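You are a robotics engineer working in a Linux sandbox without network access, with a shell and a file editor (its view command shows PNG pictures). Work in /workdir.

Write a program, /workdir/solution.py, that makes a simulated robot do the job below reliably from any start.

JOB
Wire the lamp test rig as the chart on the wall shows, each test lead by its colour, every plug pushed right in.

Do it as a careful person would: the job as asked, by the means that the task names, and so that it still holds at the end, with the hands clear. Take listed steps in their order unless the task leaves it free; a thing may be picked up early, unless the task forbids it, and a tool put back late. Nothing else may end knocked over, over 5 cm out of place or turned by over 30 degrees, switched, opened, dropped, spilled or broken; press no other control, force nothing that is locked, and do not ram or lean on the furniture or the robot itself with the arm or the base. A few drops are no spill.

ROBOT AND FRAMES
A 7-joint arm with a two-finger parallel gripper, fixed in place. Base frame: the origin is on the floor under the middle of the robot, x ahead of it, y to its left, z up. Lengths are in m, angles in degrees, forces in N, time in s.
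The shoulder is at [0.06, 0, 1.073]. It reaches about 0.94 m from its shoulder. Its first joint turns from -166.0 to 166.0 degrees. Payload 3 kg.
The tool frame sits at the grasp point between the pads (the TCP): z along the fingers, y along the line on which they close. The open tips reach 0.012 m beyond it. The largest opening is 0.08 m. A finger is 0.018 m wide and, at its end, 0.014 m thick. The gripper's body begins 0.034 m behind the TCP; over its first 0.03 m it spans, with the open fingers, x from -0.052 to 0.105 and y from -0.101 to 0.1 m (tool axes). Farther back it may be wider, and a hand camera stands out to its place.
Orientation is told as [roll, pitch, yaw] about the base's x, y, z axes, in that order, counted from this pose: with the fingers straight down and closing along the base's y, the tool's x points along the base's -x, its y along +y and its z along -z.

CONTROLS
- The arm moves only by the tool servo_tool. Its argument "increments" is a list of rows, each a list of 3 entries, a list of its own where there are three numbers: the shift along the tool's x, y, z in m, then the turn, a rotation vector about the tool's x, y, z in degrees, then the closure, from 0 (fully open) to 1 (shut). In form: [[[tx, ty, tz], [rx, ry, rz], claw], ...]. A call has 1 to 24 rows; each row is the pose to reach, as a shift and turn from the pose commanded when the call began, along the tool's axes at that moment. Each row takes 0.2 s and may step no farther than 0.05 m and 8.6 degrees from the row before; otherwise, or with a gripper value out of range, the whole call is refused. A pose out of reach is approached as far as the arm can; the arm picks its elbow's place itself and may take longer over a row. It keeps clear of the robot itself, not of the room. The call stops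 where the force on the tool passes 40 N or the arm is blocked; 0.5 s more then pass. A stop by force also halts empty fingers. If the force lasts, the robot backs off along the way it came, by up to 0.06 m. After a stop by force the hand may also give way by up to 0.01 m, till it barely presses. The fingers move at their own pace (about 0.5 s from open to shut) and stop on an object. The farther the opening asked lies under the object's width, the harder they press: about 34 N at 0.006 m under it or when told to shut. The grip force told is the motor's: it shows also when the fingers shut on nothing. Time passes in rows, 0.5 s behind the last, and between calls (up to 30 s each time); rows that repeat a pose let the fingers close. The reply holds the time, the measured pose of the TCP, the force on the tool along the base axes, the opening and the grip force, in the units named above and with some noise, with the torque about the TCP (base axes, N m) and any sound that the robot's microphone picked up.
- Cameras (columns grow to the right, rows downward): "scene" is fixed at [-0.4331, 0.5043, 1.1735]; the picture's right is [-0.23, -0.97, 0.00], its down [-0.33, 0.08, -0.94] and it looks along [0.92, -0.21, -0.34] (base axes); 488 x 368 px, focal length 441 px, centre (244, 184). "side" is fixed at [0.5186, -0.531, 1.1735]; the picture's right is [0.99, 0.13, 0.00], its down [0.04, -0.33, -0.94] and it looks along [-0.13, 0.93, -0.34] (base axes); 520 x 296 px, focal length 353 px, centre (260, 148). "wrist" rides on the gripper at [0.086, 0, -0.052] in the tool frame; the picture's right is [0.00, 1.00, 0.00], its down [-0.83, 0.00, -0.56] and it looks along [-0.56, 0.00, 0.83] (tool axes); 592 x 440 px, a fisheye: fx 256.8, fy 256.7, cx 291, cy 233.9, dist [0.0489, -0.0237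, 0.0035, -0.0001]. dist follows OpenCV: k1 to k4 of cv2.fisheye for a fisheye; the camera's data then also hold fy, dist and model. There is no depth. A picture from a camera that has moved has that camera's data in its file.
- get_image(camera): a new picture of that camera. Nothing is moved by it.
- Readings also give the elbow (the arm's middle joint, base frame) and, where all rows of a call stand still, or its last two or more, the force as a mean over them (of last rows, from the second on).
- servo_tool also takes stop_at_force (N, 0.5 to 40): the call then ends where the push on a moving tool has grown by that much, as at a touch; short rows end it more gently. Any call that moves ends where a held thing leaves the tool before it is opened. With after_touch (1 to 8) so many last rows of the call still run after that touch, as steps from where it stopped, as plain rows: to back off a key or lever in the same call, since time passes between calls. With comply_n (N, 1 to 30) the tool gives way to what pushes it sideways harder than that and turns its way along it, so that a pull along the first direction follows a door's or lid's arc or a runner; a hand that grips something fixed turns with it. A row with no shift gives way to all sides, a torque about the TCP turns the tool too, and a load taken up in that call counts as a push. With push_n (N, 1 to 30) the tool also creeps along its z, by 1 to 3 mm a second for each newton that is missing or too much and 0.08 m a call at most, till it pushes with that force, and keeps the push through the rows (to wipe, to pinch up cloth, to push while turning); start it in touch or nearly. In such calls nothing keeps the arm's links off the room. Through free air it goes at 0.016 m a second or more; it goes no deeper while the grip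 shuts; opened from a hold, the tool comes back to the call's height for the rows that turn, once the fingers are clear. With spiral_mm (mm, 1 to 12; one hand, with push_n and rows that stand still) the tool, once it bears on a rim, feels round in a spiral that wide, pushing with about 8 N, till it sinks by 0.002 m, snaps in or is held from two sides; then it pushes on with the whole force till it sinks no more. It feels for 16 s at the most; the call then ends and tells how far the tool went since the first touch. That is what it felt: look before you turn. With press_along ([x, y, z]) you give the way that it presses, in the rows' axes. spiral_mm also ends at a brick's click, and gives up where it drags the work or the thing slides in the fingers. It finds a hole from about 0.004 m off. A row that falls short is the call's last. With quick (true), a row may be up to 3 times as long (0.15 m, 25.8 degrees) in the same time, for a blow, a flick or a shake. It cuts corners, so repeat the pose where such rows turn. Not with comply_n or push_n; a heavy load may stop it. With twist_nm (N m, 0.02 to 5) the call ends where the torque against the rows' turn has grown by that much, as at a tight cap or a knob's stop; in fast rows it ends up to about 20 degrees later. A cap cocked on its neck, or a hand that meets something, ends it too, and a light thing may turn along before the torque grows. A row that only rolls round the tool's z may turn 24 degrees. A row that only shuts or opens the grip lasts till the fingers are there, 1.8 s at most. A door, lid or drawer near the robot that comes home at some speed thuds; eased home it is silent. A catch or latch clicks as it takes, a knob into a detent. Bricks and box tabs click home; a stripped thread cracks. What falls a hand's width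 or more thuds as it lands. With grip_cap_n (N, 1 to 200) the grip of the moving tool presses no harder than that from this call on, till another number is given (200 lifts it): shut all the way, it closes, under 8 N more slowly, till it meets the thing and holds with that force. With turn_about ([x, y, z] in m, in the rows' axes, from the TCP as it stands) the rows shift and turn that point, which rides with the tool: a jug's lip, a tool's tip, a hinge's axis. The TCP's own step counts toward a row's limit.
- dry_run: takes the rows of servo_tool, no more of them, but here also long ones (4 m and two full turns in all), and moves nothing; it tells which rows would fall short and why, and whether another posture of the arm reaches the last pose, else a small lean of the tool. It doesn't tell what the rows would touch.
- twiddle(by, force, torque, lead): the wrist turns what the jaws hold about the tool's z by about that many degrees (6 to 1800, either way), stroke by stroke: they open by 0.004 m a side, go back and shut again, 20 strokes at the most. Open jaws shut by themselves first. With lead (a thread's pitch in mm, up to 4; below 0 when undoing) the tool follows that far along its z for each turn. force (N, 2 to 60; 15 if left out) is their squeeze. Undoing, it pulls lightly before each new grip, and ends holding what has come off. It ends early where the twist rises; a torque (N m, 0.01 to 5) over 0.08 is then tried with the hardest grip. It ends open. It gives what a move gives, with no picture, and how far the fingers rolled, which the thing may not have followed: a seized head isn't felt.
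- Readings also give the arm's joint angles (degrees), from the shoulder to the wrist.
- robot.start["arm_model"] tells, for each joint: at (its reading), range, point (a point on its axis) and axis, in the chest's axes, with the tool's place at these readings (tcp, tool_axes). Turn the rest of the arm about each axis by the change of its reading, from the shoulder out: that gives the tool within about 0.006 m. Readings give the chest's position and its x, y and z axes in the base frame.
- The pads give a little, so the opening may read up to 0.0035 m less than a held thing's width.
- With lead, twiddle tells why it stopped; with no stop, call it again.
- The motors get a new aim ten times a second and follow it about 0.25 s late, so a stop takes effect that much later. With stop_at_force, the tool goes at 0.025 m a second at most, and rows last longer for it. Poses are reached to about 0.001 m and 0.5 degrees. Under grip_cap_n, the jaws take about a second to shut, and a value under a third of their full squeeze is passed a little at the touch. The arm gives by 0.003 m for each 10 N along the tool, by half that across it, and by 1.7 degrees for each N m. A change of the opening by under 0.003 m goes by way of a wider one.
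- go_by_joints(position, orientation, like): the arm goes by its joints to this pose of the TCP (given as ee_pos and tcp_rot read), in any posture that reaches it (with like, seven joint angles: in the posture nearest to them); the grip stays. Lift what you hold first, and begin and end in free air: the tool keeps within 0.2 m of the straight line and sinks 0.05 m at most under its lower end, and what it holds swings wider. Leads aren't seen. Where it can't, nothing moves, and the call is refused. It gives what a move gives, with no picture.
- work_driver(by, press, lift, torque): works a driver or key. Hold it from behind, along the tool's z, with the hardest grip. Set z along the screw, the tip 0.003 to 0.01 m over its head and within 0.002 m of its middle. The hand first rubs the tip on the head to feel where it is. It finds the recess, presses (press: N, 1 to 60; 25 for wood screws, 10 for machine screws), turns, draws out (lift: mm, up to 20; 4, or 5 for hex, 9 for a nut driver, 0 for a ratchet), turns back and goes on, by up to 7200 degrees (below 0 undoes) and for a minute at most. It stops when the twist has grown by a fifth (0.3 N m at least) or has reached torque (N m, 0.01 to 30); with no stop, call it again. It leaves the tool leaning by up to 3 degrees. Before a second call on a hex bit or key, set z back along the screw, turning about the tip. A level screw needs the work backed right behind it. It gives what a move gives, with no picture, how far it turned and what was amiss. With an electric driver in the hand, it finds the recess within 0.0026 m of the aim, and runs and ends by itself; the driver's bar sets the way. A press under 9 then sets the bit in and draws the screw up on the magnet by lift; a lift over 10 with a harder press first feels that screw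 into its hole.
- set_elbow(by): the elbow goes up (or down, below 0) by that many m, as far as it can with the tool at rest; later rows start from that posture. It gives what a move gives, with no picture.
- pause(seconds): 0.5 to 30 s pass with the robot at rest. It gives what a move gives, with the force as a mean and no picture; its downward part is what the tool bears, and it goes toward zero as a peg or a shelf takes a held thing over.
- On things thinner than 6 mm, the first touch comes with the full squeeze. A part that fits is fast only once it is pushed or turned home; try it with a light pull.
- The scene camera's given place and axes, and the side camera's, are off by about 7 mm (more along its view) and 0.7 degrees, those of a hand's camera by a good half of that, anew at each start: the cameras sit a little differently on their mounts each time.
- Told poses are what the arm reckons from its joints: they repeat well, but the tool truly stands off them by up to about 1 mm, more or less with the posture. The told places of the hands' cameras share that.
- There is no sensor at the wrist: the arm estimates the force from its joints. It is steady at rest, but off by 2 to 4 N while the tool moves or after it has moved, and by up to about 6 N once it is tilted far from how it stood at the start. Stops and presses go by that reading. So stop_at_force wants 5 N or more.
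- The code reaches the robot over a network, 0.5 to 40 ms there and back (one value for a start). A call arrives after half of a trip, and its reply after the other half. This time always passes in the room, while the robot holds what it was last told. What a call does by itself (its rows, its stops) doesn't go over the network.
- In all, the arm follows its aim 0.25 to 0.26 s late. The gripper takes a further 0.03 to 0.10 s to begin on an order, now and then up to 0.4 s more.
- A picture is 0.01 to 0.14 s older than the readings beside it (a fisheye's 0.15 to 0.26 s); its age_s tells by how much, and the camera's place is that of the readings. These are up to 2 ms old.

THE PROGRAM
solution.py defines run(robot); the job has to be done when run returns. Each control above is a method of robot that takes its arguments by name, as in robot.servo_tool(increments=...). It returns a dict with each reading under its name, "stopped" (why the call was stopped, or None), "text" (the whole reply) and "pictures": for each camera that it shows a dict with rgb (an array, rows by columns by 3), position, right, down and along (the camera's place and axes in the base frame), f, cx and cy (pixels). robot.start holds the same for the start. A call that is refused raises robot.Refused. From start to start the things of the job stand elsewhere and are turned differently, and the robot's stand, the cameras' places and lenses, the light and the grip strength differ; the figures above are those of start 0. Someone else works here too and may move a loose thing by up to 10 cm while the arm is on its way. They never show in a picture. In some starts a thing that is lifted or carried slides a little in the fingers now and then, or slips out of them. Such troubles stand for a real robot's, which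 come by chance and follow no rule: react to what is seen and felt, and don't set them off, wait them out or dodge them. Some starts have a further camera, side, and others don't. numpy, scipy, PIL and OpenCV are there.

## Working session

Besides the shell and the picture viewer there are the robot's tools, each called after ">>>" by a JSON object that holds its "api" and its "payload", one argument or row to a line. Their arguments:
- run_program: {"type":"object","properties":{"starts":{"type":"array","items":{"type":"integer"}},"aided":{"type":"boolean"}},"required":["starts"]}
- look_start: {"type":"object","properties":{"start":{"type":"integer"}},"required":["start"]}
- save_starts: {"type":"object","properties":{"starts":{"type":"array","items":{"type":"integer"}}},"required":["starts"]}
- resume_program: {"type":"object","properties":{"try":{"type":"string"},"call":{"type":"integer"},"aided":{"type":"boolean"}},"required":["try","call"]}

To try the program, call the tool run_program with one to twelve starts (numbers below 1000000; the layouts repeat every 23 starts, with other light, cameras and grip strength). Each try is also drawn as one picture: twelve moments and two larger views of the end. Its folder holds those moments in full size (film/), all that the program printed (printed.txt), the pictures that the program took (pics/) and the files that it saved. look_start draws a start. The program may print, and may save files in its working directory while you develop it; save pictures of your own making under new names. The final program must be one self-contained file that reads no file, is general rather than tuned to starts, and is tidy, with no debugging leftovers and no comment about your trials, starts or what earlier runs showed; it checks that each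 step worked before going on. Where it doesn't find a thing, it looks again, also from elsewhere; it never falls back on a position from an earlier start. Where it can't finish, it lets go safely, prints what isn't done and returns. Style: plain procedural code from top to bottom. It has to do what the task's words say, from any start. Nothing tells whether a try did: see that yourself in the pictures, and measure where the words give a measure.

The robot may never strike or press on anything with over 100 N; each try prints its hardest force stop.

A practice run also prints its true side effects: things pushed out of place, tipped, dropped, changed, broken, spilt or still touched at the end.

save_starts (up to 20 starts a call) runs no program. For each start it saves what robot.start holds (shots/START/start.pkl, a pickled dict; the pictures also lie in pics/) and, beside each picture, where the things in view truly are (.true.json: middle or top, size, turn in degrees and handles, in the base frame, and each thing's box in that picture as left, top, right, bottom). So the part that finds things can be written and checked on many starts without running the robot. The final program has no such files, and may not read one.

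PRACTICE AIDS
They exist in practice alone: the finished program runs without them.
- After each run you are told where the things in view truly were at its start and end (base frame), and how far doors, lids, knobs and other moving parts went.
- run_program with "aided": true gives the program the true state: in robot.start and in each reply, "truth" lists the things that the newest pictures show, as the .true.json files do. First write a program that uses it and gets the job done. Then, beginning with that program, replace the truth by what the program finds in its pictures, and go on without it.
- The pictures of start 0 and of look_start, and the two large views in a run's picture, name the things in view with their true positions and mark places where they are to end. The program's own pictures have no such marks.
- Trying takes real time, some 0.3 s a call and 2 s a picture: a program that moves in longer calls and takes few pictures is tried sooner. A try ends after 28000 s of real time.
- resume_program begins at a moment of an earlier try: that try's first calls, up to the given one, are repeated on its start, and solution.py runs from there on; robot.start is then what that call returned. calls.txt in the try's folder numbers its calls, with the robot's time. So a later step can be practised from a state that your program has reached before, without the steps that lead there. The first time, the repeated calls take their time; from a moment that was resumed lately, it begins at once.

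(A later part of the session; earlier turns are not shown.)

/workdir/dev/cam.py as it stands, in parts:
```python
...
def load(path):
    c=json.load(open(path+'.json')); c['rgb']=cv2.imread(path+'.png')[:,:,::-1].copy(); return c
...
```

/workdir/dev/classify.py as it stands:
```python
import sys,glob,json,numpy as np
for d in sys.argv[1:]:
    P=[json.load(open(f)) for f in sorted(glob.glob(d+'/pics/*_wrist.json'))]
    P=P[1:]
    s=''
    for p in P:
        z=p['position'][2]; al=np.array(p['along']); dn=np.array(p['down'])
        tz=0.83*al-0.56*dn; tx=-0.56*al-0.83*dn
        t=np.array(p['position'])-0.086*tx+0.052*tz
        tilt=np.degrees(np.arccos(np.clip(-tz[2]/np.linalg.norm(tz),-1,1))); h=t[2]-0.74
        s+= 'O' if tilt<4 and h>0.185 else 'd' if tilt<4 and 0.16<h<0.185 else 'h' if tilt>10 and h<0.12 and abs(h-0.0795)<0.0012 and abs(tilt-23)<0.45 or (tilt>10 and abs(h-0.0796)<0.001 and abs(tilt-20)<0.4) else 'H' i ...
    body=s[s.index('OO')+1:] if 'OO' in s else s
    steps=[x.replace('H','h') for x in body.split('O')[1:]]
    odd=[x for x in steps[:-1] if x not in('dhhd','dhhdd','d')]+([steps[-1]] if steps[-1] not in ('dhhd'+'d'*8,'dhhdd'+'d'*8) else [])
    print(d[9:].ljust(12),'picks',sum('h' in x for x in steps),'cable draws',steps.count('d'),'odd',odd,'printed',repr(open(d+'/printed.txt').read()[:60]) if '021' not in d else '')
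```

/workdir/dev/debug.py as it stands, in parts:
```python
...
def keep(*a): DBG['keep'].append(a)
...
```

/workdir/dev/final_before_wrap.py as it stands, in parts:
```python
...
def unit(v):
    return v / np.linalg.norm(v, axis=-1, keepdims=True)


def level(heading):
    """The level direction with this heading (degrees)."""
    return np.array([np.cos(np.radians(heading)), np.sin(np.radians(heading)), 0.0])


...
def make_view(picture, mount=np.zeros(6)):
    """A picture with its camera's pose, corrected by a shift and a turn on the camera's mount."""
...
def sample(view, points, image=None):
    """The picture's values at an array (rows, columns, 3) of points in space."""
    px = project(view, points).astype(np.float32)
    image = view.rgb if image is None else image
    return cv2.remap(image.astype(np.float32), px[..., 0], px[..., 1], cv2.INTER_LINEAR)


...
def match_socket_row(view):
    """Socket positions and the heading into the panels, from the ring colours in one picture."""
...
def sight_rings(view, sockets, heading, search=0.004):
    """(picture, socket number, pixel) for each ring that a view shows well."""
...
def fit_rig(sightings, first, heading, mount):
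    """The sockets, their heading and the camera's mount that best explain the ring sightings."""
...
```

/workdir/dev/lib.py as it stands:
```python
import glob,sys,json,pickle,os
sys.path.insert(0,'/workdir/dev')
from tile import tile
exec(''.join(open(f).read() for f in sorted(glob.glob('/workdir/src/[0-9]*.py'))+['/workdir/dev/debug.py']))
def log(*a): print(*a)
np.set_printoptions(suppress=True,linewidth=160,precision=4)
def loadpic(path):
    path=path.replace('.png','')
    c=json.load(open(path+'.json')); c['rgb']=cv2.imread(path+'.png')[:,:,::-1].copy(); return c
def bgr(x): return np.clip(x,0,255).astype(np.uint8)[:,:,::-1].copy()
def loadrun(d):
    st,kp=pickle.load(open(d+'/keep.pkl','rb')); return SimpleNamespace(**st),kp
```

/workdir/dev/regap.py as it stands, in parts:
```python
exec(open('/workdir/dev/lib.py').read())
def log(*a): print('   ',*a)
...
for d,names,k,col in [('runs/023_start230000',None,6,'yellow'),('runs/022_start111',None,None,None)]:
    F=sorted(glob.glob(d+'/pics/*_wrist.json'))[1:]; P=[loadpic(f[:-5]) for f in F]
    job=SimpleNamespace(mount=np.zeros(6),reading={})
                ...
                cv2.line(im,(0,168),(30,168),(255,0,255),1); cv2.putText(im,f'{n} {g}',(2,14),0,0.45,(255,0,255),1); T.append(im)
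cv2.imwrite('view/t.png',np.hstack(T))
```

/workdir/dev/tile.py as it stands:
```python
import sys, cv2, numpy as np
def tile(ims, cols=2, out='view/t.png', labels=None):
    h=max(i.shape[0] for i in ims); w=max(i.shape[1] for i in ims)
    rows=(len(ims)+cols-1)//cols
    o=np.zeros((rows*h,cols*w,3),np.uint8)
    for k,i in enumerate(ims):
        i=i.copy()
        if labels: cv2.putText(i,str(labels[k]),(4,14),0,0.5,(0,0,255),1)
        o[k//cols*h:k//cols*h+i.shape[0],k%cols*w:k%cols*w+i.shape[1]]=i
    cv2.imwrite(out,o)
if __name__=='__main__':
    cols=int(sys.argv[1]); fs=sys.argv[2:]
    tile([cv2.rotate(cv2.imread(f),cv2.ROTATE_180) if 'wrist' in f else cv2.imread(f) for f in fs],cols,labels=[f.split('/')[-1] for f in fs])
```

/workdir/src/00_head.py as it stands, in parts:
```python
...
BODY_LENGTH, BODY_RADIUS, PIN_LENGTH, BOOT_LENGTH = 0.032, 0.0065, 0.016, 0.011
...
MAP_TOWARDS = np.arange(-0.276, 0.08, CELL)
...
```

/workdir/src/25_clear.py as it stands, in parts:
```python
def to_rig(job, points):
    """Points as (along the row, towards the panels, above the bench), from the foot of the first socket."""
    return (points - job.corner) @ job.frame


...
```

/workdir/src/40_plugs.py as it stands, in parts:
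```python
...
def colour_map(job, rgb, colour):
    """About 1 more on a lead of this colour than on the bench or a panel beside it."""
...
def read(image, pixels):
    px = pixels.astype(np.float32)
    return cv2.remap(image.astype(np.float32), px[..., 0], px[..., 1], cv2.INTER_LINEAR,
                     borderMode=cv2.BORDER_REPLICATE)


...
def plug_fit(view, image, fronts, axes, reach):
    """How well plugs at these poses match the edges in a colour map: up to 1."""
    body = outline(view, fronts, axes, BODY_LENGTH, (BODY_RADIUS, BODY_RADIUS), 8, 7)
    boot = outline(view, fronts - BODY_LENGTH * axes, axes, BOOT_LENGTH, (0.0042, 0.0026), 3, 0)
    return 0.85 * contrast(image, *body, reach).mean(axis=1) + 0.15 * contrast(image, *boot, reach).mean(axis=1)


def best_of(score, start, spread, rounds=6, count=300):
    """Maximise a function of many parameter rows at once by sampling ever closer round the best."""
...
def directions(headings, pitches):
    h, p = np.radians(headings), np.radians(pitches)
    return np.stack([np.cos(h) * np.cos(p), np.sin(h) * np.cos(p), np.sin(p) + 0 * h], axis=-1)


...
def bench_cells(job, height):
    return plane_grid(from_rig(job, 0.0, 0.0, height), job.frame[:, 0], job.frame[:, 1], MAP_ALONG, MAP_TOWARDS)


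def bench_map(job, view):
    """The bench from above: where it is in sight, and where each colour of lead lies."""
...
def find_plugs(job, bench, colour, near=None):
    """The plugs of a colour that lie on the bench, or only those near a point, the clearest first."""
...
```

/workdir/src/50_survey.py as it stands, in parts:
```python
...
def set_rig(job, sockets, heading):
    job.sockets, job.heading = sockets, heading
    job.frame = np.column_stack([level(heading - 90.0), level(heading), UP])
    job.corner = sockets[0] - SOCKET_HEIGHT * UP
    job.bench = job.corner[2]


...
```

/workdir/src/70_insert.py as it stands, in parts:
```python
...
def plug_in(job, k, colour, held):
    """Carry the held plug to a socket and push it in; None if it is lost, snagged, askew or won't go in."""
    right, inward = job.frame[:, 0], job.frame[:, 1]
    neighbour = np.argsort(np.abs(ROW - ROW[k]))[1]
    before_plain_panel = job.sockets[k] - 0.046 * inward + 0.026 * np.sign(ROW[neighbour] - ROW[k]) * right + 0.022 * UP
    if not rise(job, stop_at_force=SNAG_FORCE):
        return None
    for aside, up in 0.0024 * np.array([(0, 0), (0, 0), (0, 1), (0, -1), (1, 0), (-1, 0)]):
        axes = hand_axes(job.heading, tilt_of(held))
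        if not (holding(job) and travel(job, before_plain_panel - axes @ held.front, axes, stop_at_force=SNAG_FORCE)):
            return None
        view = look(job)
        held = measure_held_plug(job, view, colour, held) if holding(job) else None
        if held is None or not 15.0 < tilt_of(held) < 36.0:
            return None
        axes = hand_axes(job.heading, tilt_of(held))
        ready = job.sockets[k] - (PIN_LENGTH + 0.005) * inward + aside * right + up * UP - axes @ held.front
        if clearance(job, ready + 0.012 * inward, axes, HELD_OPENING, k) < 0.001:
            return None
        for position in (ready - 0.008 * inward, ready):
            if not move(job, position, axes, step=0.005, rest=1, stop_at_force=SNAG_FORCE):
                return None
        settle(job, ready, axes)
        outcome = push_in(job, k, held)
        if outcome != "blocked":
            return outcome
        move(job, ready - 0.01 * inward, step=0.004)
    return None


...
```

>>> {"api": "run_program", "payload": {
  "starts": [5521,18803,77431,140662,268119,333350,409877,521204,618946,702315,850060,999001]
}}

```text
start 5521: the program ran to its end; ended at 628 s after 465 calls; force stops 0; side effects: none; picture: runs/024_start5521/film.png
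truly, at the start (base frame, m): red test lead middle [0.176, 0.368, 0.743]; red test plug middle [0.214, 0.483, 0.747], turned -43.0 degrees; red test plug middle [0.289, 0.419, 0.747], turned -43.0 degrees; black test lead middle [0.24, 0.421, 0.742]; black test plug middle [0.268, 0.567, 0.746], turned -46.0 degrees; black test plug middle [0.387, 0.446, 0.746], turned -46.0 degrees; yellow test lead middle [0.335, 0.283, 0.742]; yellow test plug middle [0.44, 0.345, 0.746], turned -84.0 degrees; yellow test plug middle [0.451, 0.246, 0.746], turned -84.0 degrees; blue test lead middle [0.589, 0.084, 0.742]; blue test plug middle [0.629, 0.2, 0.746], turned -43.0 degrees; blue test plug middle [0.702, 0.131, 0.746], turned -43.0 degrees
truly, at the end (base frame, m): red test lead middle [0.245, 0.495, 0.764]; red test plug middle [0.26, 0.627, 0.788], turned -45.0 degrees; red test plug middle [0.375, 0.512, 0.788], turned -45.0 degrees; black test lead middle [0.335, 0.41, 0.77]; black test plug middle [0.302, 0.585, 0.788], turned -45.0 degrees; black test plug middle [0.513, 0.374, 0.788], turned -45.0 degrees; yellow test lead middle [0.424, 0.314, 0.763]; yellow test plug middle [0.448, 0.438, 0.788], turned -45.0 degrees; yellow test plug middle [0.549, 0.337, 0.788], turned -44.0 degrees; blue test lead middle [0.544, 0.189, 0.764]; blue test plug middle [0.586, 0.3, 0.788], turned -45.0 degrees; blue test plug middle [0.657, 0.23, 0.788], turned -44.0 degrees

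start 18803: the program ran to its end; ended at 513 s after 378 calls; force stops 0; side effects: none; picture: runs/024_start18803/film.png
truly, at the start (base frame, m): red test lead middle [0.171, 0.571, 0.743]; red test plug middle [0.247, 0.668, 0.746], turned -62.0 degrees; red test plug middle [0.293, 0.579, 0.747], turned -62.0 degrees; black test lead middle [0.295, 0.499, 0.742]; black test plug middle [0.333, 0.643, 0.746], turned -50.0 degrees; black test plug middle [0.443, 0.513, 0.746], turned -50.0 degrees; yellow test lead middle [0.5, 0.296, 0.742]; yellow test plug middle [0.55, 0.408, 0.746], turned -48.0 degrees; yellow test plug middle [0.617, 0.333, 0.746], turned -48.0 degrees; blue test lead middle [0.566, 0.16, 0.742]; blue test plug middle [0.623, 0.268, 0.746], turned -52.0 degrees; blue test plug middle [0.685, 0.189, 0.746], turned -52.0 degrees
truly, at the end (base frame, m): red test lead middle [0.315, 0.566, 0.764]; red test plug middle [0.33, 0.698, 0.788], turned -45.0 degrees; red test plug middle [0.445, 0.583, 0.788], turned -45.0 degrees; black test lead middle [0.406, 0.482, 0.766]; black test plug middle [0.373, 0.655, 0.788], turned -45.0 degrees; black test plug middle [0.583, 0.445, 0.788], turned -45.0 degrees; yellow test lead middle [0.494, 0.385, 0.763]; yellow test plug middle [0.519, 0.509, 0.788], turned -45.0 degrees; yellow test plug middle [0.62, 0.408, 0.788], turned -45.0 degrees; blue test lead middle [0.615, 0.26, 0.764]; blue test plug middle [0.657, 0.371, 0.788], turned -45.0 degrees; blue test plug middle [0.728, 0.3, 0.788], turned -44.0 degrees

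start 77431: the program ran to its end; ended at 720 s after 521 calls; force stops 0; side effects: none; picture: runs/024_start77431/film.png
truly, at the start (base frame, m): red test lead middle [0.262, 0.461, 0.744]; red test plug middle [0.285, 0.587, 0.746], turned -35.0 degrees; red test plug middle [0.36, 0.521, 0.746], turned -28.0 degrees; black test lead middle [0.332, 0.354, 0.743]; black test plug middle [0.396, 0.482, 0.747], turned -60.0 degrees; black test plug middle [0.48, 0.349, 0.746], turned -59.0 degrees; yellow test lead middle [0.471, 0.189, 0.742]; yellow test plug middle [0.554, 0.28, 0.746], turned -66.0 degrees; yellow test plug middle [0.594, 0.188, 0.746], turned -66.0 degrees; blue test lead middle [0.633, 0.031, 0.742]; blue test plug middle [0.655, 0.151, 0.746], turned -35.0 degrees; blue test plug middle [0.737, 0.094, 0.746], turned -35.0 degrees
truly, at the end (base frame, m): red test lead middle [0.348, 0.463, 0.763]; red test plug middle [0.366, 0.592, 0.788], turned -45.0 degrees; red test plug middle [0.48, 0.476, 0.788], turned -45.0 degrees; black test lead middle [0.445, 0.374, 0.768]; black test plug middle [0.408, 0.549, 0.788], turned -45.0 degrees; black test plug middle [0.619, 0.339, 0.788], turned -45.0 degrees; yellow test lead middle [0.53, 0.278, 0.763]; yellow test plug middle [0.554, 0.403, 0.788], turned -45.0 degrees; yellow test plug middle [0.655, 0.302, 0.788], turned -45.0 degrees; blue test lead middle [0.65, 0.154, 0.764]; blue test plug middle [0.692, 0.265, 0.788], turned -45.0 degrees; blue test plug middle [0.763, 0.194, 0.788], turned -44.0 degrees

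start 140662: the program ran to its end; ended at 647 s after 451 calls; force stops 0; side effects: none; picture: runs/024_start140662/film.png
truly, at the start (base frame, m): red test lead middle [0.289, 0.417, 0.742]; red test plug middle [0.307, 0.538, 0.746], turned -33.0 degrees; red test plug middle [0.391, 0.484, 0.746], turned -33.0 degrees; black test lead middle [0.436, 0.268, 0.742]; black test plug middle [0.428, 0.417, 0.746], turned -32.0 degrees; black test plug middle [0.572, 0.327, 0.746], turned -32.0 degrees; yellow test lead middle [0.553, 0.151, 0.742]; yellow test plug middle [0.623, 0.251, 0.746], turned -59.0 degrees; yellow test plug middle [0.674, 0.165, 0.746], turned -59.0 degrees; blue test lead middle [0.637, -0.046, 0.742]; blue test plug middle [0.597, 0.07, 0.746], turned -5.0 degrees; blue test plug middle [0.696, 0.061, 0.746], turned -5.0 degrees
truly, at the end (base frame, m): red test lead middle [0.386, 0.425, 0.763]; red test plug middle [0.401, 0.556, 0.788], turned -45.0 degrees; red test plug middle [0.516, 0.441, 0.788], turned -45.0 degrees; black test lead middle [0.478, 0.338, 0.767]; black test plug middle [0.443, 0.514, 0.788], turned -45.0 degrees; black test plug middle [0.654, 0.303, 0.788], turned -45.0 degrees; yellow test lead middle [0.573, 0.237, 0.765]; yellow test plug middle [0.59, 0.368, 0.788], turned -45.0 degrees; yellow test plug middle [0.691, 0.267, 0.788], turned -45.0 degrees; blue test lead middle [0.688, 0.116, 0.764]; blue test plug middle [0.728, 0.23, 0.788], turned -45.0 degrees; blue test plug middle [0.798, 0.159, 0.788], turned -45.0 degrees

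start 268119: the program ran to its end; ended at 564 s after 408 calls; force stops 0; side effects: none; picture: runs/024_start268119/film.png
truly, at the start (base frame, m): red test lead middle [0.281, 0.415, 0.743]; red test plug middle [0.378, 0.49, 0.746], turned -76.0 degrees; red test plug middle [0.401, 0.393, 0.747], turned -78.0 degrees; black test lead middle [0.41, 0.315, 0.742]; black test plug middle [0.443, 0.46, 0.746], turned -48.0 degrees; black test plug middle [0.557, 0.334, 0.746], turned -48.0 degrees; yellow test lead middle [0.481, 0.152, 0.742]; yellow test plug middle [0.551, 0.253, 0.746], turned -59.0 degrees; yellow test plug middle [0.603, 0.167, 0.746], turned -58.0 degrees; blue test lead middle [0.58, 0.125, 0.743]; blue test plug middle [0.676, 0.201, 0.746], turned -76.0 degrees; blue test plug middle [0.701, 0.104, 0.746], turned -76.0 degrees
truly, at the end (base frame, m): red test lead middle [0.349, 0.462, 0.764]; red test plug middle [0.366, 0.592, 0.788], turned -45.0 degrees; red test plug middle [0.481, 0.477, 0.788], turned -45.0 degrees; black test lead middle [0.444, 0.377, 0.759]; black test plug middle [0.408, 0.549, 0.788], turned -45.0 degrees; black test plug middle [0.619, 0.339, 0.788], turned -45.0 degrees; yellow test lead middle [0.528, 0.28, 0.764]; yellow test plug middle [0.554, 0.403, 0.788], turned -45.0 degrees; yellow test plug middle [0.656, 0.302, 0.788], turned -45.0 degrees; blue test lead middle [0.65, 0.154, 0.764]; blue test plug middle [0.692, 0.265, 0.788], turned -45.0 degrees; blue test plug middle [0.763, 0.194, 0.788], turned -44.0 degrees

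start 333350: the program ran to its end; ended at 546 s after 401 calls; force stops 0; side effects: none; picture: runs/024_start333350/film.png
truly, at the start (base frame, m): red test lead middle [0.218, 0.503, 0.742]; red test plug middle [0.306, 0.588, 0.746], turned -70.0 degrees; red test plug middle [0.34, 0.494, 0.746], turned -70.0 degrees; black test lead middle [0.386, 0.331, 0.742]; black test plug middle [0.428, 0.474, 0.746], turned -51.0 degrees; black test plug middle [0.535, 0.341, 0.746], turned -51.0 degrees; yellow test lead middle [0.53, 0.218, 0.742]; yellow test plug middle [0.596, 0.321, 0.746], turned -57.0 degrees; yellow test plug middle [0.651, 0.237, 0.746], turned -57.0 degrees; blue test lead middle [0.692, 0.095, 0.742]; blue test plug middle [0.737, 0.209, 0.746], turned -45.0 degrees; blue test plug middle [0.807, 0.138, 0.746], turned -45.0 degrees
truly, at the end (base frame, m): red test lead middle [0.384, 0.497, 0.765]; red test plug middle [0.401, 0.627, 0.788], turned -45.0 degrees; red test plug middle [0.516, 0.512, 0.788], turned -45.0 degrees; black test lead middle [0.478, 0.41, 0.766]; black test plug middle [0.443, 0.585, 0.788], turned -45.0 degrees; black test plug middle [0.654, 0.374, 0.788], turned -45.0 degrees; yellow test lead middle [0.565, 0.314, 0.763]; yellow test plug middle [0.59, 0.438, 0.788], turned -45.0 degrees; yellow test plug middle [0.691, 0.337, 0.788], turned -44.0 degrees; blue test lead middle [0.685, 0.19, 0.764]; blue test plug middle [0.728, 0.301, 0.788], turned -45.0 degrees; blue test plug middle [0.798, 0.23, 0.788], turned -44.0 degrees

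start 409877: the program ran to its end; ended at 583 s after 426 calls; force stops 0; side effects: none; picture: runs/024_start409877/film.png
truly, at the start (base frame, m): red test lead middle [0.289, 0.417, 0.742]; red test plug middle [0.307, 0.538, 0.746], turned -33.0 degrees; red test plug middle [0.391, 0.484, 0.746], turned -33.0 degrees; black test lead middle [0.436, 0.268, 0.742]; black test plug middle [0.428, 0.417, 0.746], turned -32.0 degrees; black test plug middle [0.572, 0.327, 0.746], turned -32.0 degrees; yellow test lead middle [0.553, 0.151, 0.742]; yellow test plug middle [0.623, 0.251, 0.746], turned -59.0 degrees; yellow test plug middle [0.674, 0.165, 0.746], turned -59.0 degrees; blue test lead middle [0.637, -0.046, 0.742]; blue test plug middle [0.597, 0.07, 0.746], turned -5.0 degrees; blue test plug middle [0.696, 0.061, 0.746], turned -5.0 degrees
truly, at the end (base frame, m): red test lead middle [0.381, 0.431, 0.764]; red test plug middle [0.401, 0.556, 0.788], turned -45.0 degrees; red test plug middle [0.516, 0.441, 0.788], turned -45.0 degrees; black test lead middle [0.481, 0.34, 0.76]; black test plug middle [0.443, 0.514, 0.788], turned -45.0 degrees; black test plug middle [0.654, 0.303, 0.788], turned -45.0 degrees; yellow test lead middle [0.565, 0.243, 0.763]; yellow test plug middle [0.59, 0.368, 0.788], turned -45.0 degrees; yellow test plug middle [0.691, 0.266, 0.788], turned -44.0 degrees; blue test lead middle [0.688, 0.117, 0.764]; blue test plug middle [0.728, 0.23, 0.788], turned -45.0 degrees; blue test plug middle [0.798, 0.159, 0.788], turned -45.0 degrees

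start 521204: the program ran to its end; ended at 595 s after 447 calls; force stops 1, the hardest at 40 N; side effects: none; picture: runs/024_start521204/film.png
truly, at the start (base frame, m): red test lead middle [0.176, 0.368, 0.743]; red test plug middle [0.214, 0.483, 0.747], turned -43.0 degrees; red test plug middle [0.289, 0.419, 0.747], turned -43.0 degrees; black test lead middle [0.24, 0.421, 0.742]; black test plug middle [0.268, 0.567, 0.746], turned -46.0 degrees; black test plug middle [0.387, 0.446, 0.746], turned -46.0 degrees; yellow test lead middle [0.335, 0.283, 0.742]; yellow test plug middle [0.44, 0.345, 0.746], turned -84.0 degrees; yellow test plug middle [0.451, 0.246, 0.746], turned -84.0 degrees; blue test lead middle [0.589, 0.084, 0.742]; blue test plug middle [0.629, 0.2, 0.746], turned -43.0 degrees; blue test plug middle [0.702, 0.131, 0.746], turned -43.0 degrees
truly, at the end (base frame, m): red test lead middle [0.245, 0.495, 0.763]; red test plug middle [0.26, 0.627, 0.788], turned -45.0 degrees; red test plug middle [0.375, 0.512, 0.788], turned -45.0 degrees; black test lead middle [0.336, 0.41, 0.769]; black test plug middle [0.302, 0.585, 0.788], turned -45.0 degrees; black test plug middle [0.513, 0.374, 0.788], turned -45.0 degrees; yellow test lead middle [0.423, 0.314, 0.763]; yellow test plug middle [0.448, 0.438, 0.788], turned -45.0 degrees; yellow test plug middle [0.549, 0.337, 0.788], turned -45.0 degrees; blue test lead middle [0.544, 0.189, 0.764]; blue test plug middle [0.586, 0.3, 0.788], turned -45.0 degrees; blue test plug middle [0.657, 0.23, 0.788], turned -44.0 degrees

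start 618946: the program ran to its end; ended at 534 s after 398 calls; force stops 0; side effects: none; picture: runs/024_start618946/film.png
truly, at the start (base frame, m): red test lead middle [0.37, 0.269, 0.741]; red test plug middle [0.412, 0.383, 0.746], turned -44.0 degrees; red test plug middle [0.483, 0.314, 0.746], turned -44.0 degrees; black test lead middle [0.401, 0.366, 0.743]; black test plug middle [0.434, 0.506, 0.746], turned -44.0 degrees; black test plug middle [0.556, 0.388, 0.746], turned -44.0 degrees; yellow test lead middle [0.565, 0.141, 0.742]; yellow test plug middle [0.626, 0.247, 0.746], turned -54.0 degrees; yellow test plug middle [0.685, 0.166, 0.746], turned -54.0 degrees; blue test lead middle [0.745, 0.027, 0.742]; blue test plug middle [0.757, 0.149, 0.746], turned -30.0 degrees; blue test plug middle [0.843, 0.099, 0.746], turned -30.0 degrees
truly, at the end (base frame, m): red test lead middle [0.457, 0.424, 0.763]; red test plug middle [0.472, 0.556, 0.788], turned -46.0 degrees; red test plug middle [0.587, 0.441, 0.788], turned -45.0 degrees; black test lead middle [0.545, 0.342, 0.764]; black test plug middle [0.514, 0.514, 0.788], turned -45.0 degrees; black test plug middle [0.725, 0.303, 0.788], turned -44.0 degrees; yellow test lead middle [0.637, 0.241, 0.764]; yellow test plug middle [0.66, 0.368, 0.788], turned -45.0 degrees; yellow test plug middle [0.762, 0.267, 0.788], turned -45.0 degrees; blue test lead middle [0.756, 0.118, 0.764]; blue test plug middle [0.798, 0.23, 0.788], turned -45.0 degrees; blue test plug middle [0.869, 0.159, 0.788], turned -44.0 degrees

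start 702315: the program ran to its end; ended at 1305 s after 943 calls; force stops 0; side effects: none; picture: runs/024_start702315/film.png
truly, at the start (base frame, m): red test lead middle [0.273, 0.387, 0.745]; red test plug middle [0.328, 0.494, 0.747], turned -49.0 degrees; red test plug middle [0.377, 0.436, 0.746], turned -39.0 degrees; black test lead middle [0.324, 0.395, 0.742]; black test plug middle [0.364, 0.537, 0.746], turned -51.0 degrees; black test plug middle [0.474, 0.407, 0.746], turned -51.0 degrees; yellow test lead middle [0.516, 0.278, 0.742]; yellow test plug middle [0.579, 0.383, 0.746], turned -55.0 degrees; yellow test plug middle [0.637, 0.301, 0.746], turned -55.0 degrees; blue test lead middle [0.614, 0.16, 0.742]; blue test plug middle [0.658, 0.274, 0.746], turned -45.0 degrees; blue test plug middle [0.728, 0.203, 0.746], turned -45.0 degrees
truly, at the end (base frame, m): red test lead middle [0.362, 0.527, 0.761]; red test plug middle [0.366, 0.663, 0.788], turned -45.0 degrees; red test plug middle [0.481, 0.547, 0.788], turned -45.0 degrees; black test lead middle [0.44, 0.449, 0.765]; black test plug middle [0.408, 0.62, 0.788], turned -45.0 degrees; black test plug middle [0.619, 0.409, 0.788], turned -45.0 degrees; yellow test lead middle [0.529, 0.35, 0.763]; yellow test plug middle [0.554, 0.474, 0.788], turned -45.0 degrees; yellow test plug middle [0.655, 0.373, 0.788], turned -45.0 degrees; blue test lead middle [0.652, 0.223, 0.764]; blue test plug middle [0.692, 0.336, 0.788], turned -46.0 degrees; blue test plug middle [0.763, 0.265, 0.788], turned -45.0 degrees

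start 850060: the program ran to its end; ended at 522 s after 390 calls; force stops 0; side effects: none; picture: runs/024_start850060/film.png
truly, at the start (base frame, m): red test lead middle [0.225, 0.374, 0.743]; red test plug middle [0.317, 0.451, 0.747], turned -71.0 degrees; red test plug middle [0.345, 0.369, 0.747], turned -71.0 degrees; black test lead middle [0.298, 0.385, 0.742]; black test plug middle [0.371, 0.512, 0.746], turned -67.0 degrees; black test plug middle [0.447, 0.359, 0.746], turned -65.0 degrees; yellow test lead middle [0.517, 0.155, 0.742]; yellow test plug middle [0.53, 0.276, 0.746], turned -30.0 degrees; yellow test plug middle [0.616, 0.225, 0.746], turned -30.0 degrees; blue test lead middle [0.611, -0.004, 0.742]; blue test plug middle [0.63, 0.116, 0.746], turned -33.0 degrees; blue test plug middle [0.713, 0.062, 0.746], turned -33.0 degrees
truly, at the end (base frame, m): red test lead middle [0.351, 0.46, 0.763]; red test plug middle [0.365, 0.592, 0.788], turned -46.0 degrees; red test plug middle [0.481, 0.477, 0.788], turned -45.0 degrees; black test lead middle [0.441, 0.375, 0.768]; black test plug middle [0.408, 0.549, 0.788], turned -45.0 degrees; black test plug middle [0.619, 0.339, 0.788], turned -45.0 degrees; yellow test lead middle [0.531, 0.277, 0.764]; yellow test plug middle [0.554, 0.403, 0.788], turned -45.0 degrees; yellow test plug middle [0.655, 0.302, 0.788], turned -45.0 degrees; blue test lead middle [0.65, 0.154, 0.764]; blue test plug middle [0.692, 0.265, 0.788], turned -45.0 degrees; blue test plug middle [0.763, 0.194, 0.788], turned -44.0 degrees

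start 999001: the program ran to its end; ended at 547 s after 410 calls; force stops 0; side effects: none; picture: runs/024_start999001/film.png
truly, at the start (base frame, m): red test lead middle [0.281, 0.437, 0.742]; red test plug middle [0.351, 0.538, 0.746], turned -59.0 degrees; red test plug middle [0.403, 0.452, 0.746], turned -59.0 degrees; black test lead middle [0.442, 0.205, 0.743]; black test plug middle [0.471, 0.345, 0.746], turned -42.0 degrees; black test plug middle [0.598, 0.231, 0.746], turned -42.0 degrees; yellow test lead middle [0.434, 0.178, 0.742]; yellow test plug middle [0.524, 0.261, 0.746], turned -71.0 degrees; yellow test plug middle [0.555, 0.167, 0.746], turned -71.0 degrees; blue test lead middle [0.762, -0.045, 0.742]; blue test plug middle [0.75, 0.077, 0.746], turned -18.0 degrees; blue test plug middle [0.845, 0.046, 0.746], turned -18.0 degrees
truly, at the end (base frame, m): red test lead middle [0.421, 0.389, 0.764]; red test plug middle [0.436, 0.521, 0.788], turned -45.0 degrees; red test plug middle [0.551, 0.406, 0.788], turned -45.0 degrees; black test lead middle [0.511, 0.305, 0.766]; black test plug middle [0.479, 0.479, 0.788], turned -45.0 degrees; black test plug middle [0.689, 0.268, 0.788], turned -45.0 degrees; yellow test lead middle [0.599, 0.209, 0.763]; yellow test plug middle [0.625, 0.332, 0.788], turned -45.0 degrees; yellow test plug middle [0.726, 0.231, 0.788], turned -44.0 degrees; blue test lead middle [0.721, 0.083, 0.764]; blue test plug middle [0.763, 0.194, 0.788], turned -45.0 degrees; blue test plug middle [0.834, 0.124, 0.788], turned -44.0 degrees
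```

```bash
cd /workdir; cmp solution.py runs/024_start999001/solution.py && echo final-unchanged; python3 dev/classify.py runs/024_* | cut -c1-260
```

```text
final-unchanged
start140662  picks 9 cable draws 2 odd ['dhh'] printed ''
start18803   picks 8 cable draws 0 odd [] printed ''
start268119  picks 8 cable draws 1 odd [] printed ''
start333350  picks 8 cable draws 1 odd [] printed ''
start409877  picks 8 cable draws 2 odd [] printed ''
start521204  picks 8 cable draws 2 odd [] printed ''
start5521    picks 8 cable draws 2 odd [] printed ''
start618946  picks 9 cable draws 0 odd ['dhd'] printed ''
start702315  picks 14 cable draws 6 odd ['dddhhd', 'dh', 'dh', 'dhhhhhhh', 'dhhhhhhh', 'dhhhhhhh', 'dhhhhhhh', 'dhhhhddddddd'] printed ''
start77431   picks 8 cable draws 6 odd [] printed ''
start850060  picks 8 cable draws 0 odd [] printed ''
start999001  picks 8 cable draws 1 odd [] printed ''
```

View /workdir/runs/024_start702315/film.png

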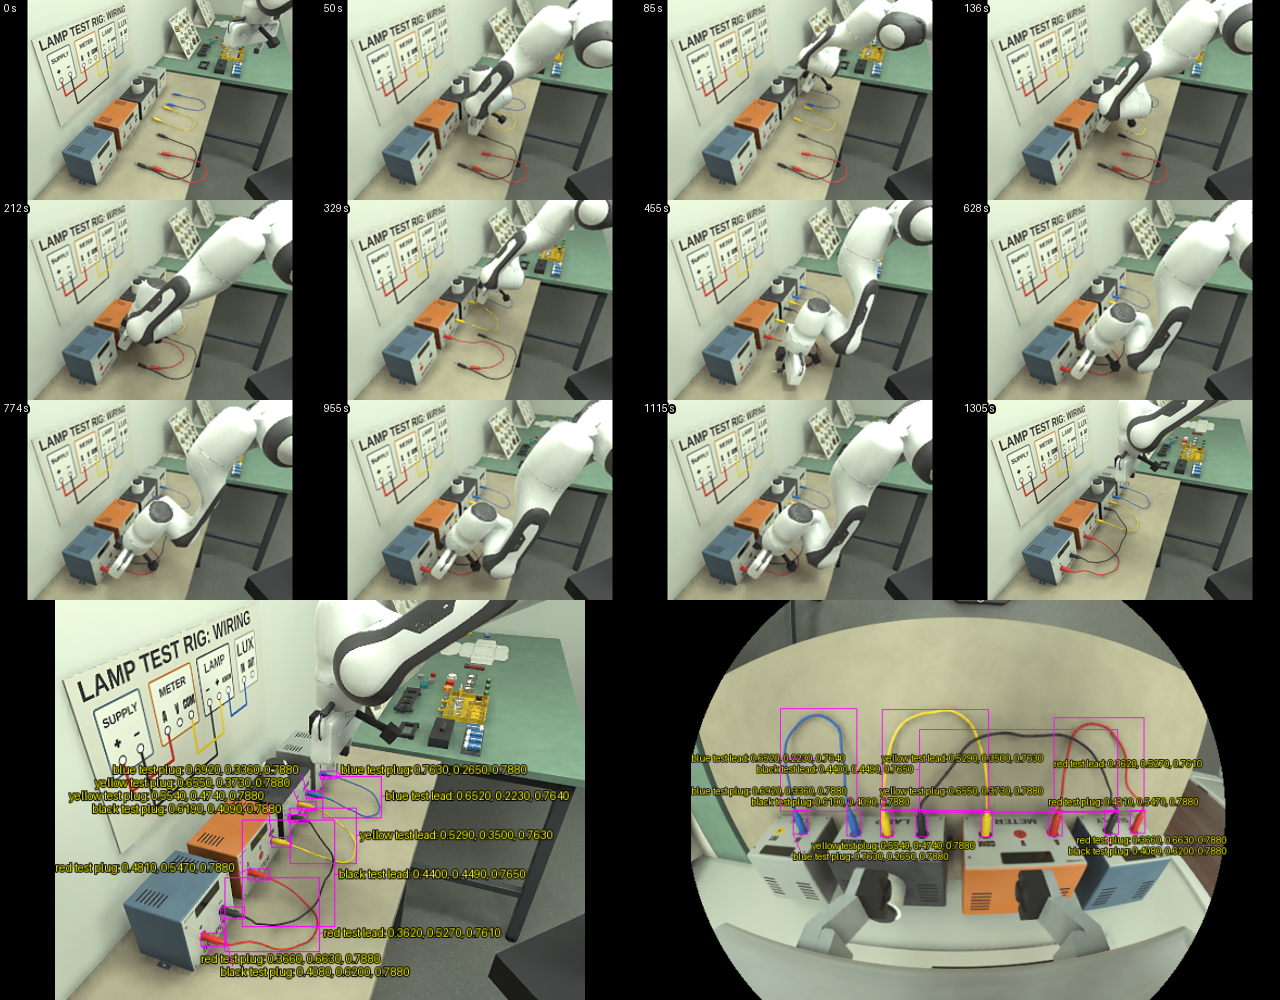

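```bash
cd /workdir && cat > dev/seq702.py <<'E'
exec(open('/workdir/dev/lib.py').read())
d='runs/024_start702315'
F=sorted(glob.glob(d+'/pics/*_wrist.json'))[1:]; P=[loadpic(f[:-5]) for f in F]
job=SimpleNamespace(mount=np.zeros(6),reading={})
set_rig(job,*match_socket_row(make_view(P[0]))); S=[]
for p in P[1:9]:
    S+=sight_rings(make_view(p,job.mount),job.sockets,job.heading,0.009)
    so,he,job.mount,err=fit_rig(S,job.sockets[0],job.heading,job.mount); set_rig(job,so,he)
print(job.sockets[0],job.heading,job.mount*1000,err)
pickle.dump(vars(job),open('dev/job702.pkl','wb'))
out=[];T=[]
for f,p in zip(F[10:],P[10:]):
    al=np.array(p['along']); dn=np.array(p['down']); tz=unit(0.83*al-0.56*dn); tx=unit(-0.56*al-0.83*dn)
    t=to_rig(job,np.array(p['position'])-0.086*tx+0.052*tz); n=int(f.split('/')[-1][:3])
    if n>370: out.append(f"{n}:({t[0]:.2f},{t[1]:.2f},{t[2]:.2f})t{np.degrees(np.arccos(-tz[2])):.0f}")
    if n>370 and abs(t[1]+0.072)<0.006 and t[2]<0.09 and abs(t[0]-0.034)<0.01:
        im=bgr(p['rgb'][190:370,201:381]); cv2.putText(im,str(n),(2,14),0,0.5,(255,0,255),1); T.append(im)
print(' '.join(out))
T=T[:3]+T[5:9]+T[-7:]
cv2.imwrite('view/t.png',np.vstack([np.hstack(T[:7]),np.hstack(T[7:14])]))
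E
python3 dev/seq702.py
```

```text
[0.3711 0.6679 0.7877] 44.98643675477694 [ 1.7226  4.1937 -3.4848 -2.5559 -4.0966 -1.7329] 0.13908119434247507
382:(0.31,-0.13,0.25)t0 385:(0.11,-0.07,0.17)t0 388:(0.10,-0.15,0.08)t23 397:(0.03,-0.07,0.08)t23 416:(0.00,-0.01,0.18)t0 430:(-0.00,-0.01,0.18)t0 434:(0.31,-0.13,0.25)t0 438:(0.01,-0.01,0.18)t0 458:(0.31,-0.13,0.25)t0 461:(0.05,-0.08,0.17)t0 480:(0.31,-0.13,0.25)t0 483:(0.09,-0.15,0.18)t0 486:(0.09,-0.23,0.08)t23 497:(0.03,-0.07,0.08)t23 509:(0.03,-0.07,0.07)t30 522:(0.03,-0.07,0.07)t30 536:(0.03,-0.07,0.07)t30 549:(0.03,-0.08,0.07)t30 560:(0.03,-0.08,0.07)t30 578:(0.31,-0.13,0.25)t0 581:(0.09,-0.15,0.18)t0 585:(0.09,-0.23,0.08)t23 594:(0.03,-0.07,0.08)t23 606:(0.03,-0.07,0.07)t30 621:(0.03,-0.07,0.07)t30 632:(0.03,-0.07,0.07)t30 647:(0.03,-0.07,0.07)t30 658:(0.03,-0.07,0.07)t30 679:(0.31,-0.13,0.25)t0 682:(0.09,-0.15,0.18)t0 697:(0.31,-0.13,0.25)t0 700:(0.17,-0.17,0.18)t0 703:(0.17,-0.25,0.08)t23 714:(0.03,-0.07,0.08)t23 726:(0.03,-0.07,0.07)t30 739:(0.03,-0.07,0.07)t31 753:(0.03,-0.08,0.07)t31 766:(0.03,-0.08,0.07)t31 779:(0.03,-0.08,0.07)t31 800:(0.31,-0.13,0.25)t0 803:(0.17,-0.17,0.18)t0 806:(0.17,-0.25,0.08)t23 818:(0.03,-0.07,0.08)t23 831:(0.03,-0.07,0.07)t31 841:(0.03,-0.07,0.07)t31 854:(0.03,-0.08,0.07)t31 868:(0.03,-0.07,0.07)t31 881:(0.03,-0.08,0.07)t31 898:(0.31,-0.13,0.25)t0 901:(0.17,-0.17,0.18)t0 919:(0.31,-0.13,0.25)t0 922:(0.25,-0.18,0.18)t0 925:(0.25,-0.26,0.08)t23 934:(0.03,-0.07,0.08)t23 947:(0.03,-0.07,0.07)t32 960:(0.03,-0.07,0.07)t32 980:(0.06,-0.01,0.18)t0 983:(-0.00,-0.01,0.18)t0 986:(0.06,-0.01,0.18)t0 989:(0.16,-0.01,0.18)t0 992:(0.27,-0.01,0.18)t0 995:(0.36,-0.01,0.18)t0 998:(0.41,-0.01,0.18)t0
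```

View /workdir/view/t.png

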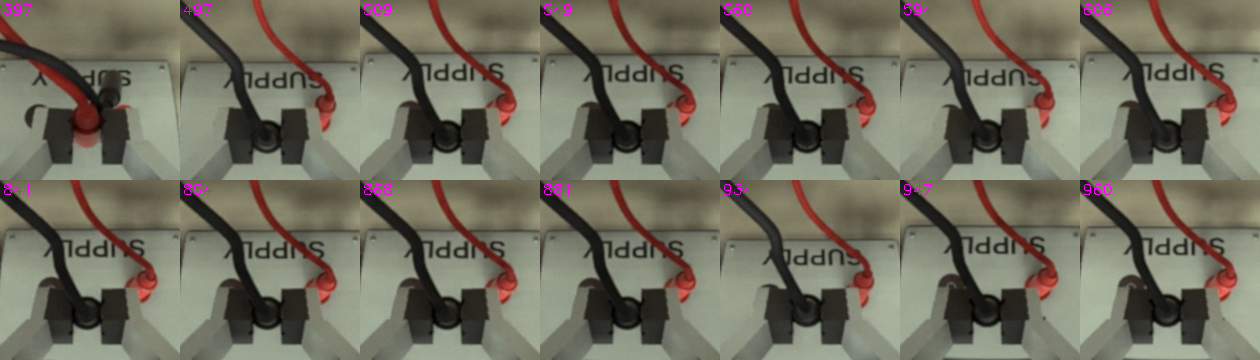

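```bash
cd /workdir && python3 - <<'E'
import cv2,numpy as np
T=[]
for n in (480,486,497,578,703,925):
    im=cv2.imread(f'runs/024_start702315/pics/{n}_wrist.png')[0:380,66:526]; im=cv2.resize(im,(414,342),interpolation=cv2.INTER_AREA); cv2.putText(im,str(n),(4,16),0,0.6,(255,0,255),1); T.append(im)
cv2.imwrite('view/t.png',np.vstack([np.hstack(T[:3]),np.hstack(T[3:])]))
E
sed -n 484,500p runs/024_start702315/calls.txt | tr '\n' ';'; cp solution.py dev/final_v2.py
```

```text
484 671.8 s pause;485 671.8 s get_image;486 674.2 s servo_tool;487 675.4 s servo_tool;488 676.3 s servo_tool;489 677.2 s servo_tool;490 678.1 s servo_tool;491 679.5 s servo_tool;492 680.6 s servo_tool;493 681.9 s servo_tool;494 683.2 s servo_tool;495 684.7 s servo_tool;496 686.8 s servo_tool;497 688.2 s pause;498 688.2 s get_image;499 690.6 s servo_tool;500 691.7 s servo_tool;
```

View /workdir/view/t.png

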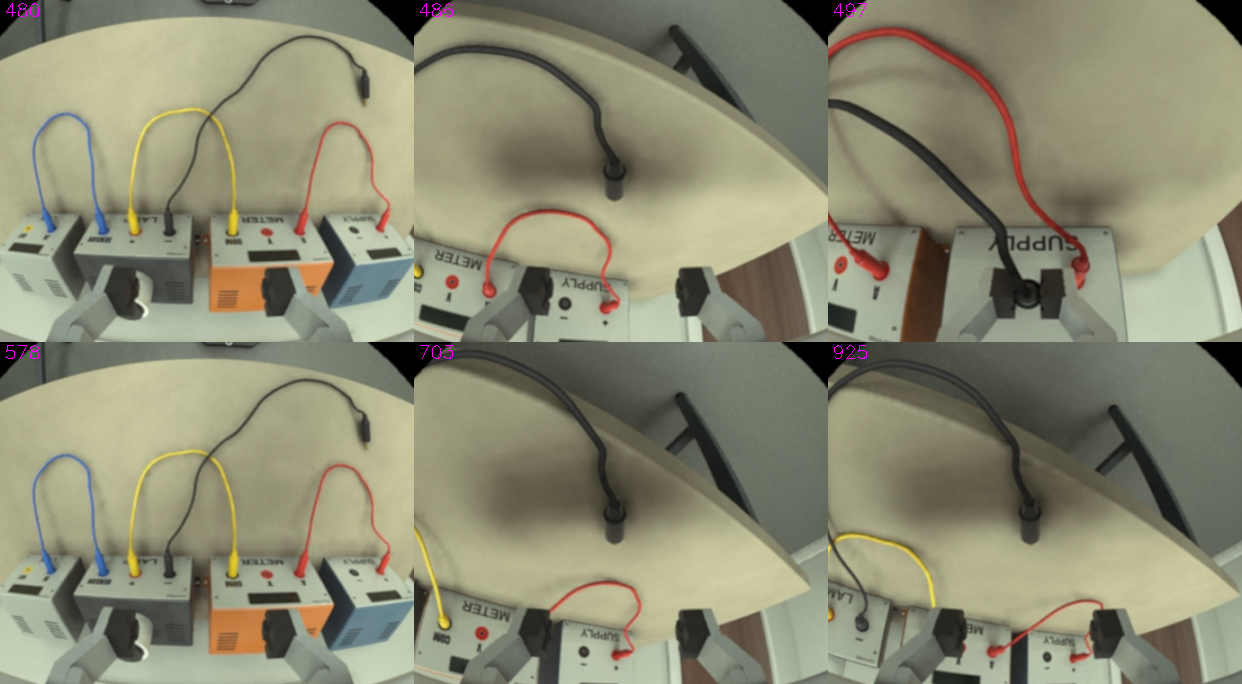

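```bash
cd /workdir && cat > solution.py <<'E'
def run(robot):
    def show(r):
        t = r.get("truth"); t = t["things"] if isinstance(t, dict) else t
        print(r.get("ee_pos"), r.get("tcp_rot"), r.get("opening"), r.get("joint angles"))
        for x in t or []:
            if x["name"] == "black test plug":
                print("  ", {k: v for k, v in x.items() if k not in ("name", "box", "boxes")})
    show(robot.start)
    show(robot.get_image(camera="wrist"))
E
sed -n 1,25p dev/heldtest.py | cut -c1-220; sed -n 476,486p runs/024_start702315/calls.txt | tr '\n' ';'
```

```text
exec(open('dev/lib.py').read())
def heldtest(d,sel=None,cols=4,out='view/t.png',draw=True):
    job,kp=loadrun(d)
    H=[k for k in kp if k[0]=='held']
    ims=[]
    for i,h in enumerate(H):
        if sel is not None and i not in sel: continue
        _,view,colour,origin,axes,guess,front,pointing,truth=h
        job.reading={'ee_pos':origin,'tcp_rot':Rotation.from_matrix(axes@FINGERS_DOWN).as_euler('xyz',degrees=True)}
        print(i,end=' '); r=measure_held_plug(job,view,colour,guess)
        if truth and r:
            t=min([x for x in truth if x['name']==colour+' test plug'],key=lambda x:np.linalg.norm(np.array(x['centre'])-origin))
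            print('      err',((origin+axes@(r.front-0.008*r.axis)-t['centre'])@job.frame*1000).round(1),'guess',((origin+axes@(guess.front-0.008*guess.axis)-t['centre'])@job.frame*1000).round(1),t['yaw'])
        c=project(view,origin+axes@(guess.front-0.016*guess.axis))
        x0,y0=int(c[0])-37,int(c[1])-37; S=4
        b=cv2.resize(bgr(view.rgb*1.4)[y0:y0+75,x0:x0+75],None,fx=S,fy=S,interpolation=cv2.INTER_CUBIC)
        if r:
            A=axes@r.axis; sw=unit(np.cross(A,UP))
            for back,angs in ((0,np.linspace(-55,55,8)),(BODY_LENGTH,np.linspace(0,340,18))):
                P=origin+axes@r.front-back*A+BODY_RADIUS*(np.cos(np.radians(angs))[:,None]*np.cross(sw,A)+np.sin(np.radians(angs))[:,None]*sw)
                for q in project(view,P): cv2.circle(b,(int((q[0]-x0+.5)*S),int((q[1]-y0+.5)*S)),1,(0,255,0),-1)
        ims.append(cv2.rotate(b,cv2.ROTATE_180))
    tile(ims,cols,out)
if __name__=='__main__': heldtest(sys.argv[1],eval(sys.argv[2]) if len(sys.argv)>2 else None)
476 661.3 s servo_tool;477 662.2 s servo_tool;478 663.6 s servo_tool;479 664.7 s servo_tool;480 665.9 s servo_tool;481 667.0 s servo_tool;482 668.5 s servo_tool;483 670.4 s servo_tool;484 671.8 s pause;485 671.8 s get_image;486 674.2 s servo_tool;
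```

>>> {"api": "resume_program", "payload": {
  "try": "024_start702315",
  "call": 498,
  "aided": true
}}

```text
start 702315: the program ran to its end; ended at 688 s after 1 calls; force stops 0; side effects: rig black lead a is still touched; picture: runs/025_start702315/film.png
truly, at the start (base frame, m): red test lead middle [0.273, 0.387, 0.745]; red test plug middle [0.328, 0.494, 0.747], turned -49.0 degrees; red test plug middle [0.377, 0.436, 0.746], turned -39.0 degrees; black test lead middle [0.324, 0.395, 0.742]; black test plug middle [0.364, 0.537, 0.746], turned -51.0 degrees; black test plug middle [0.474, 0.407, 0.746], turned -51.0 degrees; yellow test lead middle [0.516, 0.278, 0.742]; yellow test plug middle [0.579, 0.383, 0.746], turned -55.0 degrees; yellow test plug middle [0.637, 0.301, 0.746], turned -55.0 degrees; blue test lead middle [0.614, 0.16, 0.742]; blue test plug middle [0.658, 0.274, 0.746], turned -45.0 degrees; blue test plug middle [0.728, 0.203, 0.746], turned -45.0 degrees
truly, at the end (base frame, m): red test lead middle [0.362, 0.527, 0.762]; red test plug middle [0.366, 0.663, 0.788], turned -45.0 degrees; red test plug middle [0.481, 0.547, 0.788], turned -45.0 degrees; black test lead middle [0.425, 0.449, 0.772]; black test plug middle [0.355, 0.604, 0.807], turned -42.0 degrees; black test plug middle [0.619, 0.409, 0.788], turned -45.0 degrees; yellow test lead middle [0.529, 0.35, 0.763]; yellow test plug middle [0.554, 0.474, 0.788], turned -45.0 degrees; yellow test plug middle [0.655, 0.373, 0.788], turned -45.0 degrees; blue test lead middle [0.652, 0.223, 0.764]; blue test plug middle [0.692, 0.336, 0.788], turned -46.0 degrees; blue test plug middle [0.763, 0.265, 0.788], turned -45.0 degrees
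[0.3414, 0.5904, 0.8116] [0.1, -30.1, 44.9] 0.0112 [86.3, 39.4, -22.3, 120.2, -9.0, -4.9, 36.3]
   {'centre': [0.355, 0.604, 0.807], 'size': [0.013, 0.013, 0.048], 'yaw': -42.0, 'tilt': 82, 'foot_top_z': [0.795, 0.818]}
   {'centre': [0.619, 0.409, 0.788], 'size': [0.013, 0.013, 0.048], 'yaw': -45.0, 'tilt': 90, 'foot_top_z': [0.781, 0.795]}
None None None None
   {'centre': [0.355, 0.604, 0.807], 'size': [0.013, 0.013, 0.048], 'yaw': -42.0, 'tilt': 82, 'foot_top_z': [0.795, 0.818]}
   {'centre': [0.619, 0.409, 0.788], 'size': [0.013, 0.013, 0.048], 'yaw': -45.0, 'tilt': 90, 'foot_top_z': [0.781, 0.795]}
```

```bash
cd /workdir && cp dev/final_v2.py solution.py && echo restored
```

```text
restored
```

```bash
cd /workdir && cat > dev/drooptest.py <<'E'
exec(open('/workdir/dev/lib.py').read())
from multiprocessing import Pool
def log(*a): pass
def both(job,view,image,plug):
    def score(x,droop):
        fronts=np.column_stack([x[:,:2],np.full(len(x),job.bench+BODY_RADIUS)])
        return plug_fit(view,image,fronts,directions(x[:,2],-droop),1.8)
    start=[*(plug.centre+0.5*BODY_LENGTH*level(plug.heading))[:2],plug.heading]
    r=[best_of(lambda x:score(x,dr),start,(0.004,0.004,4.0),6,300) for dr in (0.0,15.0)]
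    return r
def one(d):
    job,K=loadrun(d); out=[]
    for k in K:
        if k[0]=='near' and k[3] and to_rig(job,k[1].origin)[2]<0.12:
            p=k[3][0]; r=both(job,k[1],colour_map(job,k[1].rgb,p.colour),p); tt=None
            if k[4]:
                c=[x for x in k[4] if x['name']==p.colour+' test plug']
                if c: tt=min(c,key=lambda x:np.linalg.norm(np.array(x['centre'])-p.centre)).get('tilt')
            out.append((round(r[1][1]-r[0][1],2),round(r[0][1],2),round(p.fit,2),p.colour,tt,d[5:]))
    return out
if __name__=='__main__':
    with Pool(6) as P: R=sum(P.map(one,[d for d in sorted(glob.glob('runs/01[5-7]*')+glob.glob('runs/021*')) if os.path.exists(d+'/keep.pkl')]),[])
    R.sort(key=lambda r:-r[0]); print(len(R),'median',R[len(R)//2][0]); [print(r) for r in R[:8]]
    print('true tilts',sorted(r[4] for r in R if r[4] is not None)[:10])
    job=SimpleNamespace(**pickle.load(open('dev/job702.pkl','rb'))); d='runs/024_start702315/pics/'
    F=sorted(glob.glob(d+'*_wrist.json'))[1:]; v=make_view(loadpic(F[9][:-5]),job.mount)
    job.bench_rgb=np.median(sample(v,bench_cells(job,0.0)[(MAP_TOWARDS>-0.2)&(MAP_TOWARDS<-0.03),200:-200]),axis=(0,1))+6
    for top,n in ((483,486),(581,585),(700,703),(803,806),(922,925)):
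        bt=bench_map(job,make_view(loadpic(d+f'{top}_wrist'),job.mount)); b=bench_map(job,make_view(loadpic(d+f'{n}_wrist'),job.mount))
        q=min(find_plugs(job,bt,'black'),key=lambda p:to_rig(job,p.centre)[1]); p=find_plugs(job,b,'black',q.centre)[0]; r=both(job,b.view,b.maps['black'],p)
        c=np.r_[r[1][0][:2],p.centre[2]]-0.016*level(r[1][0][2])
        print(n,'gain',round(r[1][1]-r[0][1],2),'flat',round(r[0][1],2),'flat-top',((p.centre-q.centre)@job.frame*1000).round(1)[:2],'droop-top',((c-q.centre)@job.frame*1000).round(1)[:2],round(q.heading),round(p.heading),round(r[1][0][2]))
E
python3 dev/drooptest.py
```

```text
325 median -0.16
(0.07, 0.54, 0.54, 'black', None, '021_start72')
(0.04, 0.43, 0.43, 'black', 90, '016_start32')
(0.04, 0.47, 0.47, 'black', 86, '016_start37')
(0.04, 0.49, 0.49, 'black', 90, '017_start45')
(0.03, 0.46, 0.45, 'black', 90, '016_start36')
(0.02, 0.57, 0.56, 'black', 90, '016_start41')
(0.02, 0.48, 0.48, 'black', None, '021_start74')
(0.01, 0.45, 0.42, 'black', None, '021_start69')
true tilts [86, 86, 86, 86, 87, 87, 88, 88, 88, 88]
486 gain 0.04 flat 0.46 flat-top [0.3 0.1] droop-top [ 1.6 -2.8] 70 71 70
585 gain 0.06 flat 0.47 flat-top [-0.2 -0.1] droop-top [ 0.8 -2.2] 72 73 72
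703 gain 0.02 flat 0.55 flat-top [ 0.3 -0.4] droop-top [ 1.6 -2.4] 79 79 79
806 gain 0.05 flat 0.52 flat-top [ 0.4 -0.3] droop-top [ 1.6 -2.4] 74 75 75
925 gain -0.05 flat 0.56 flat-top [ 0.  -0.3] droop-top [ 1.6 -2.8] 77 76 77
```

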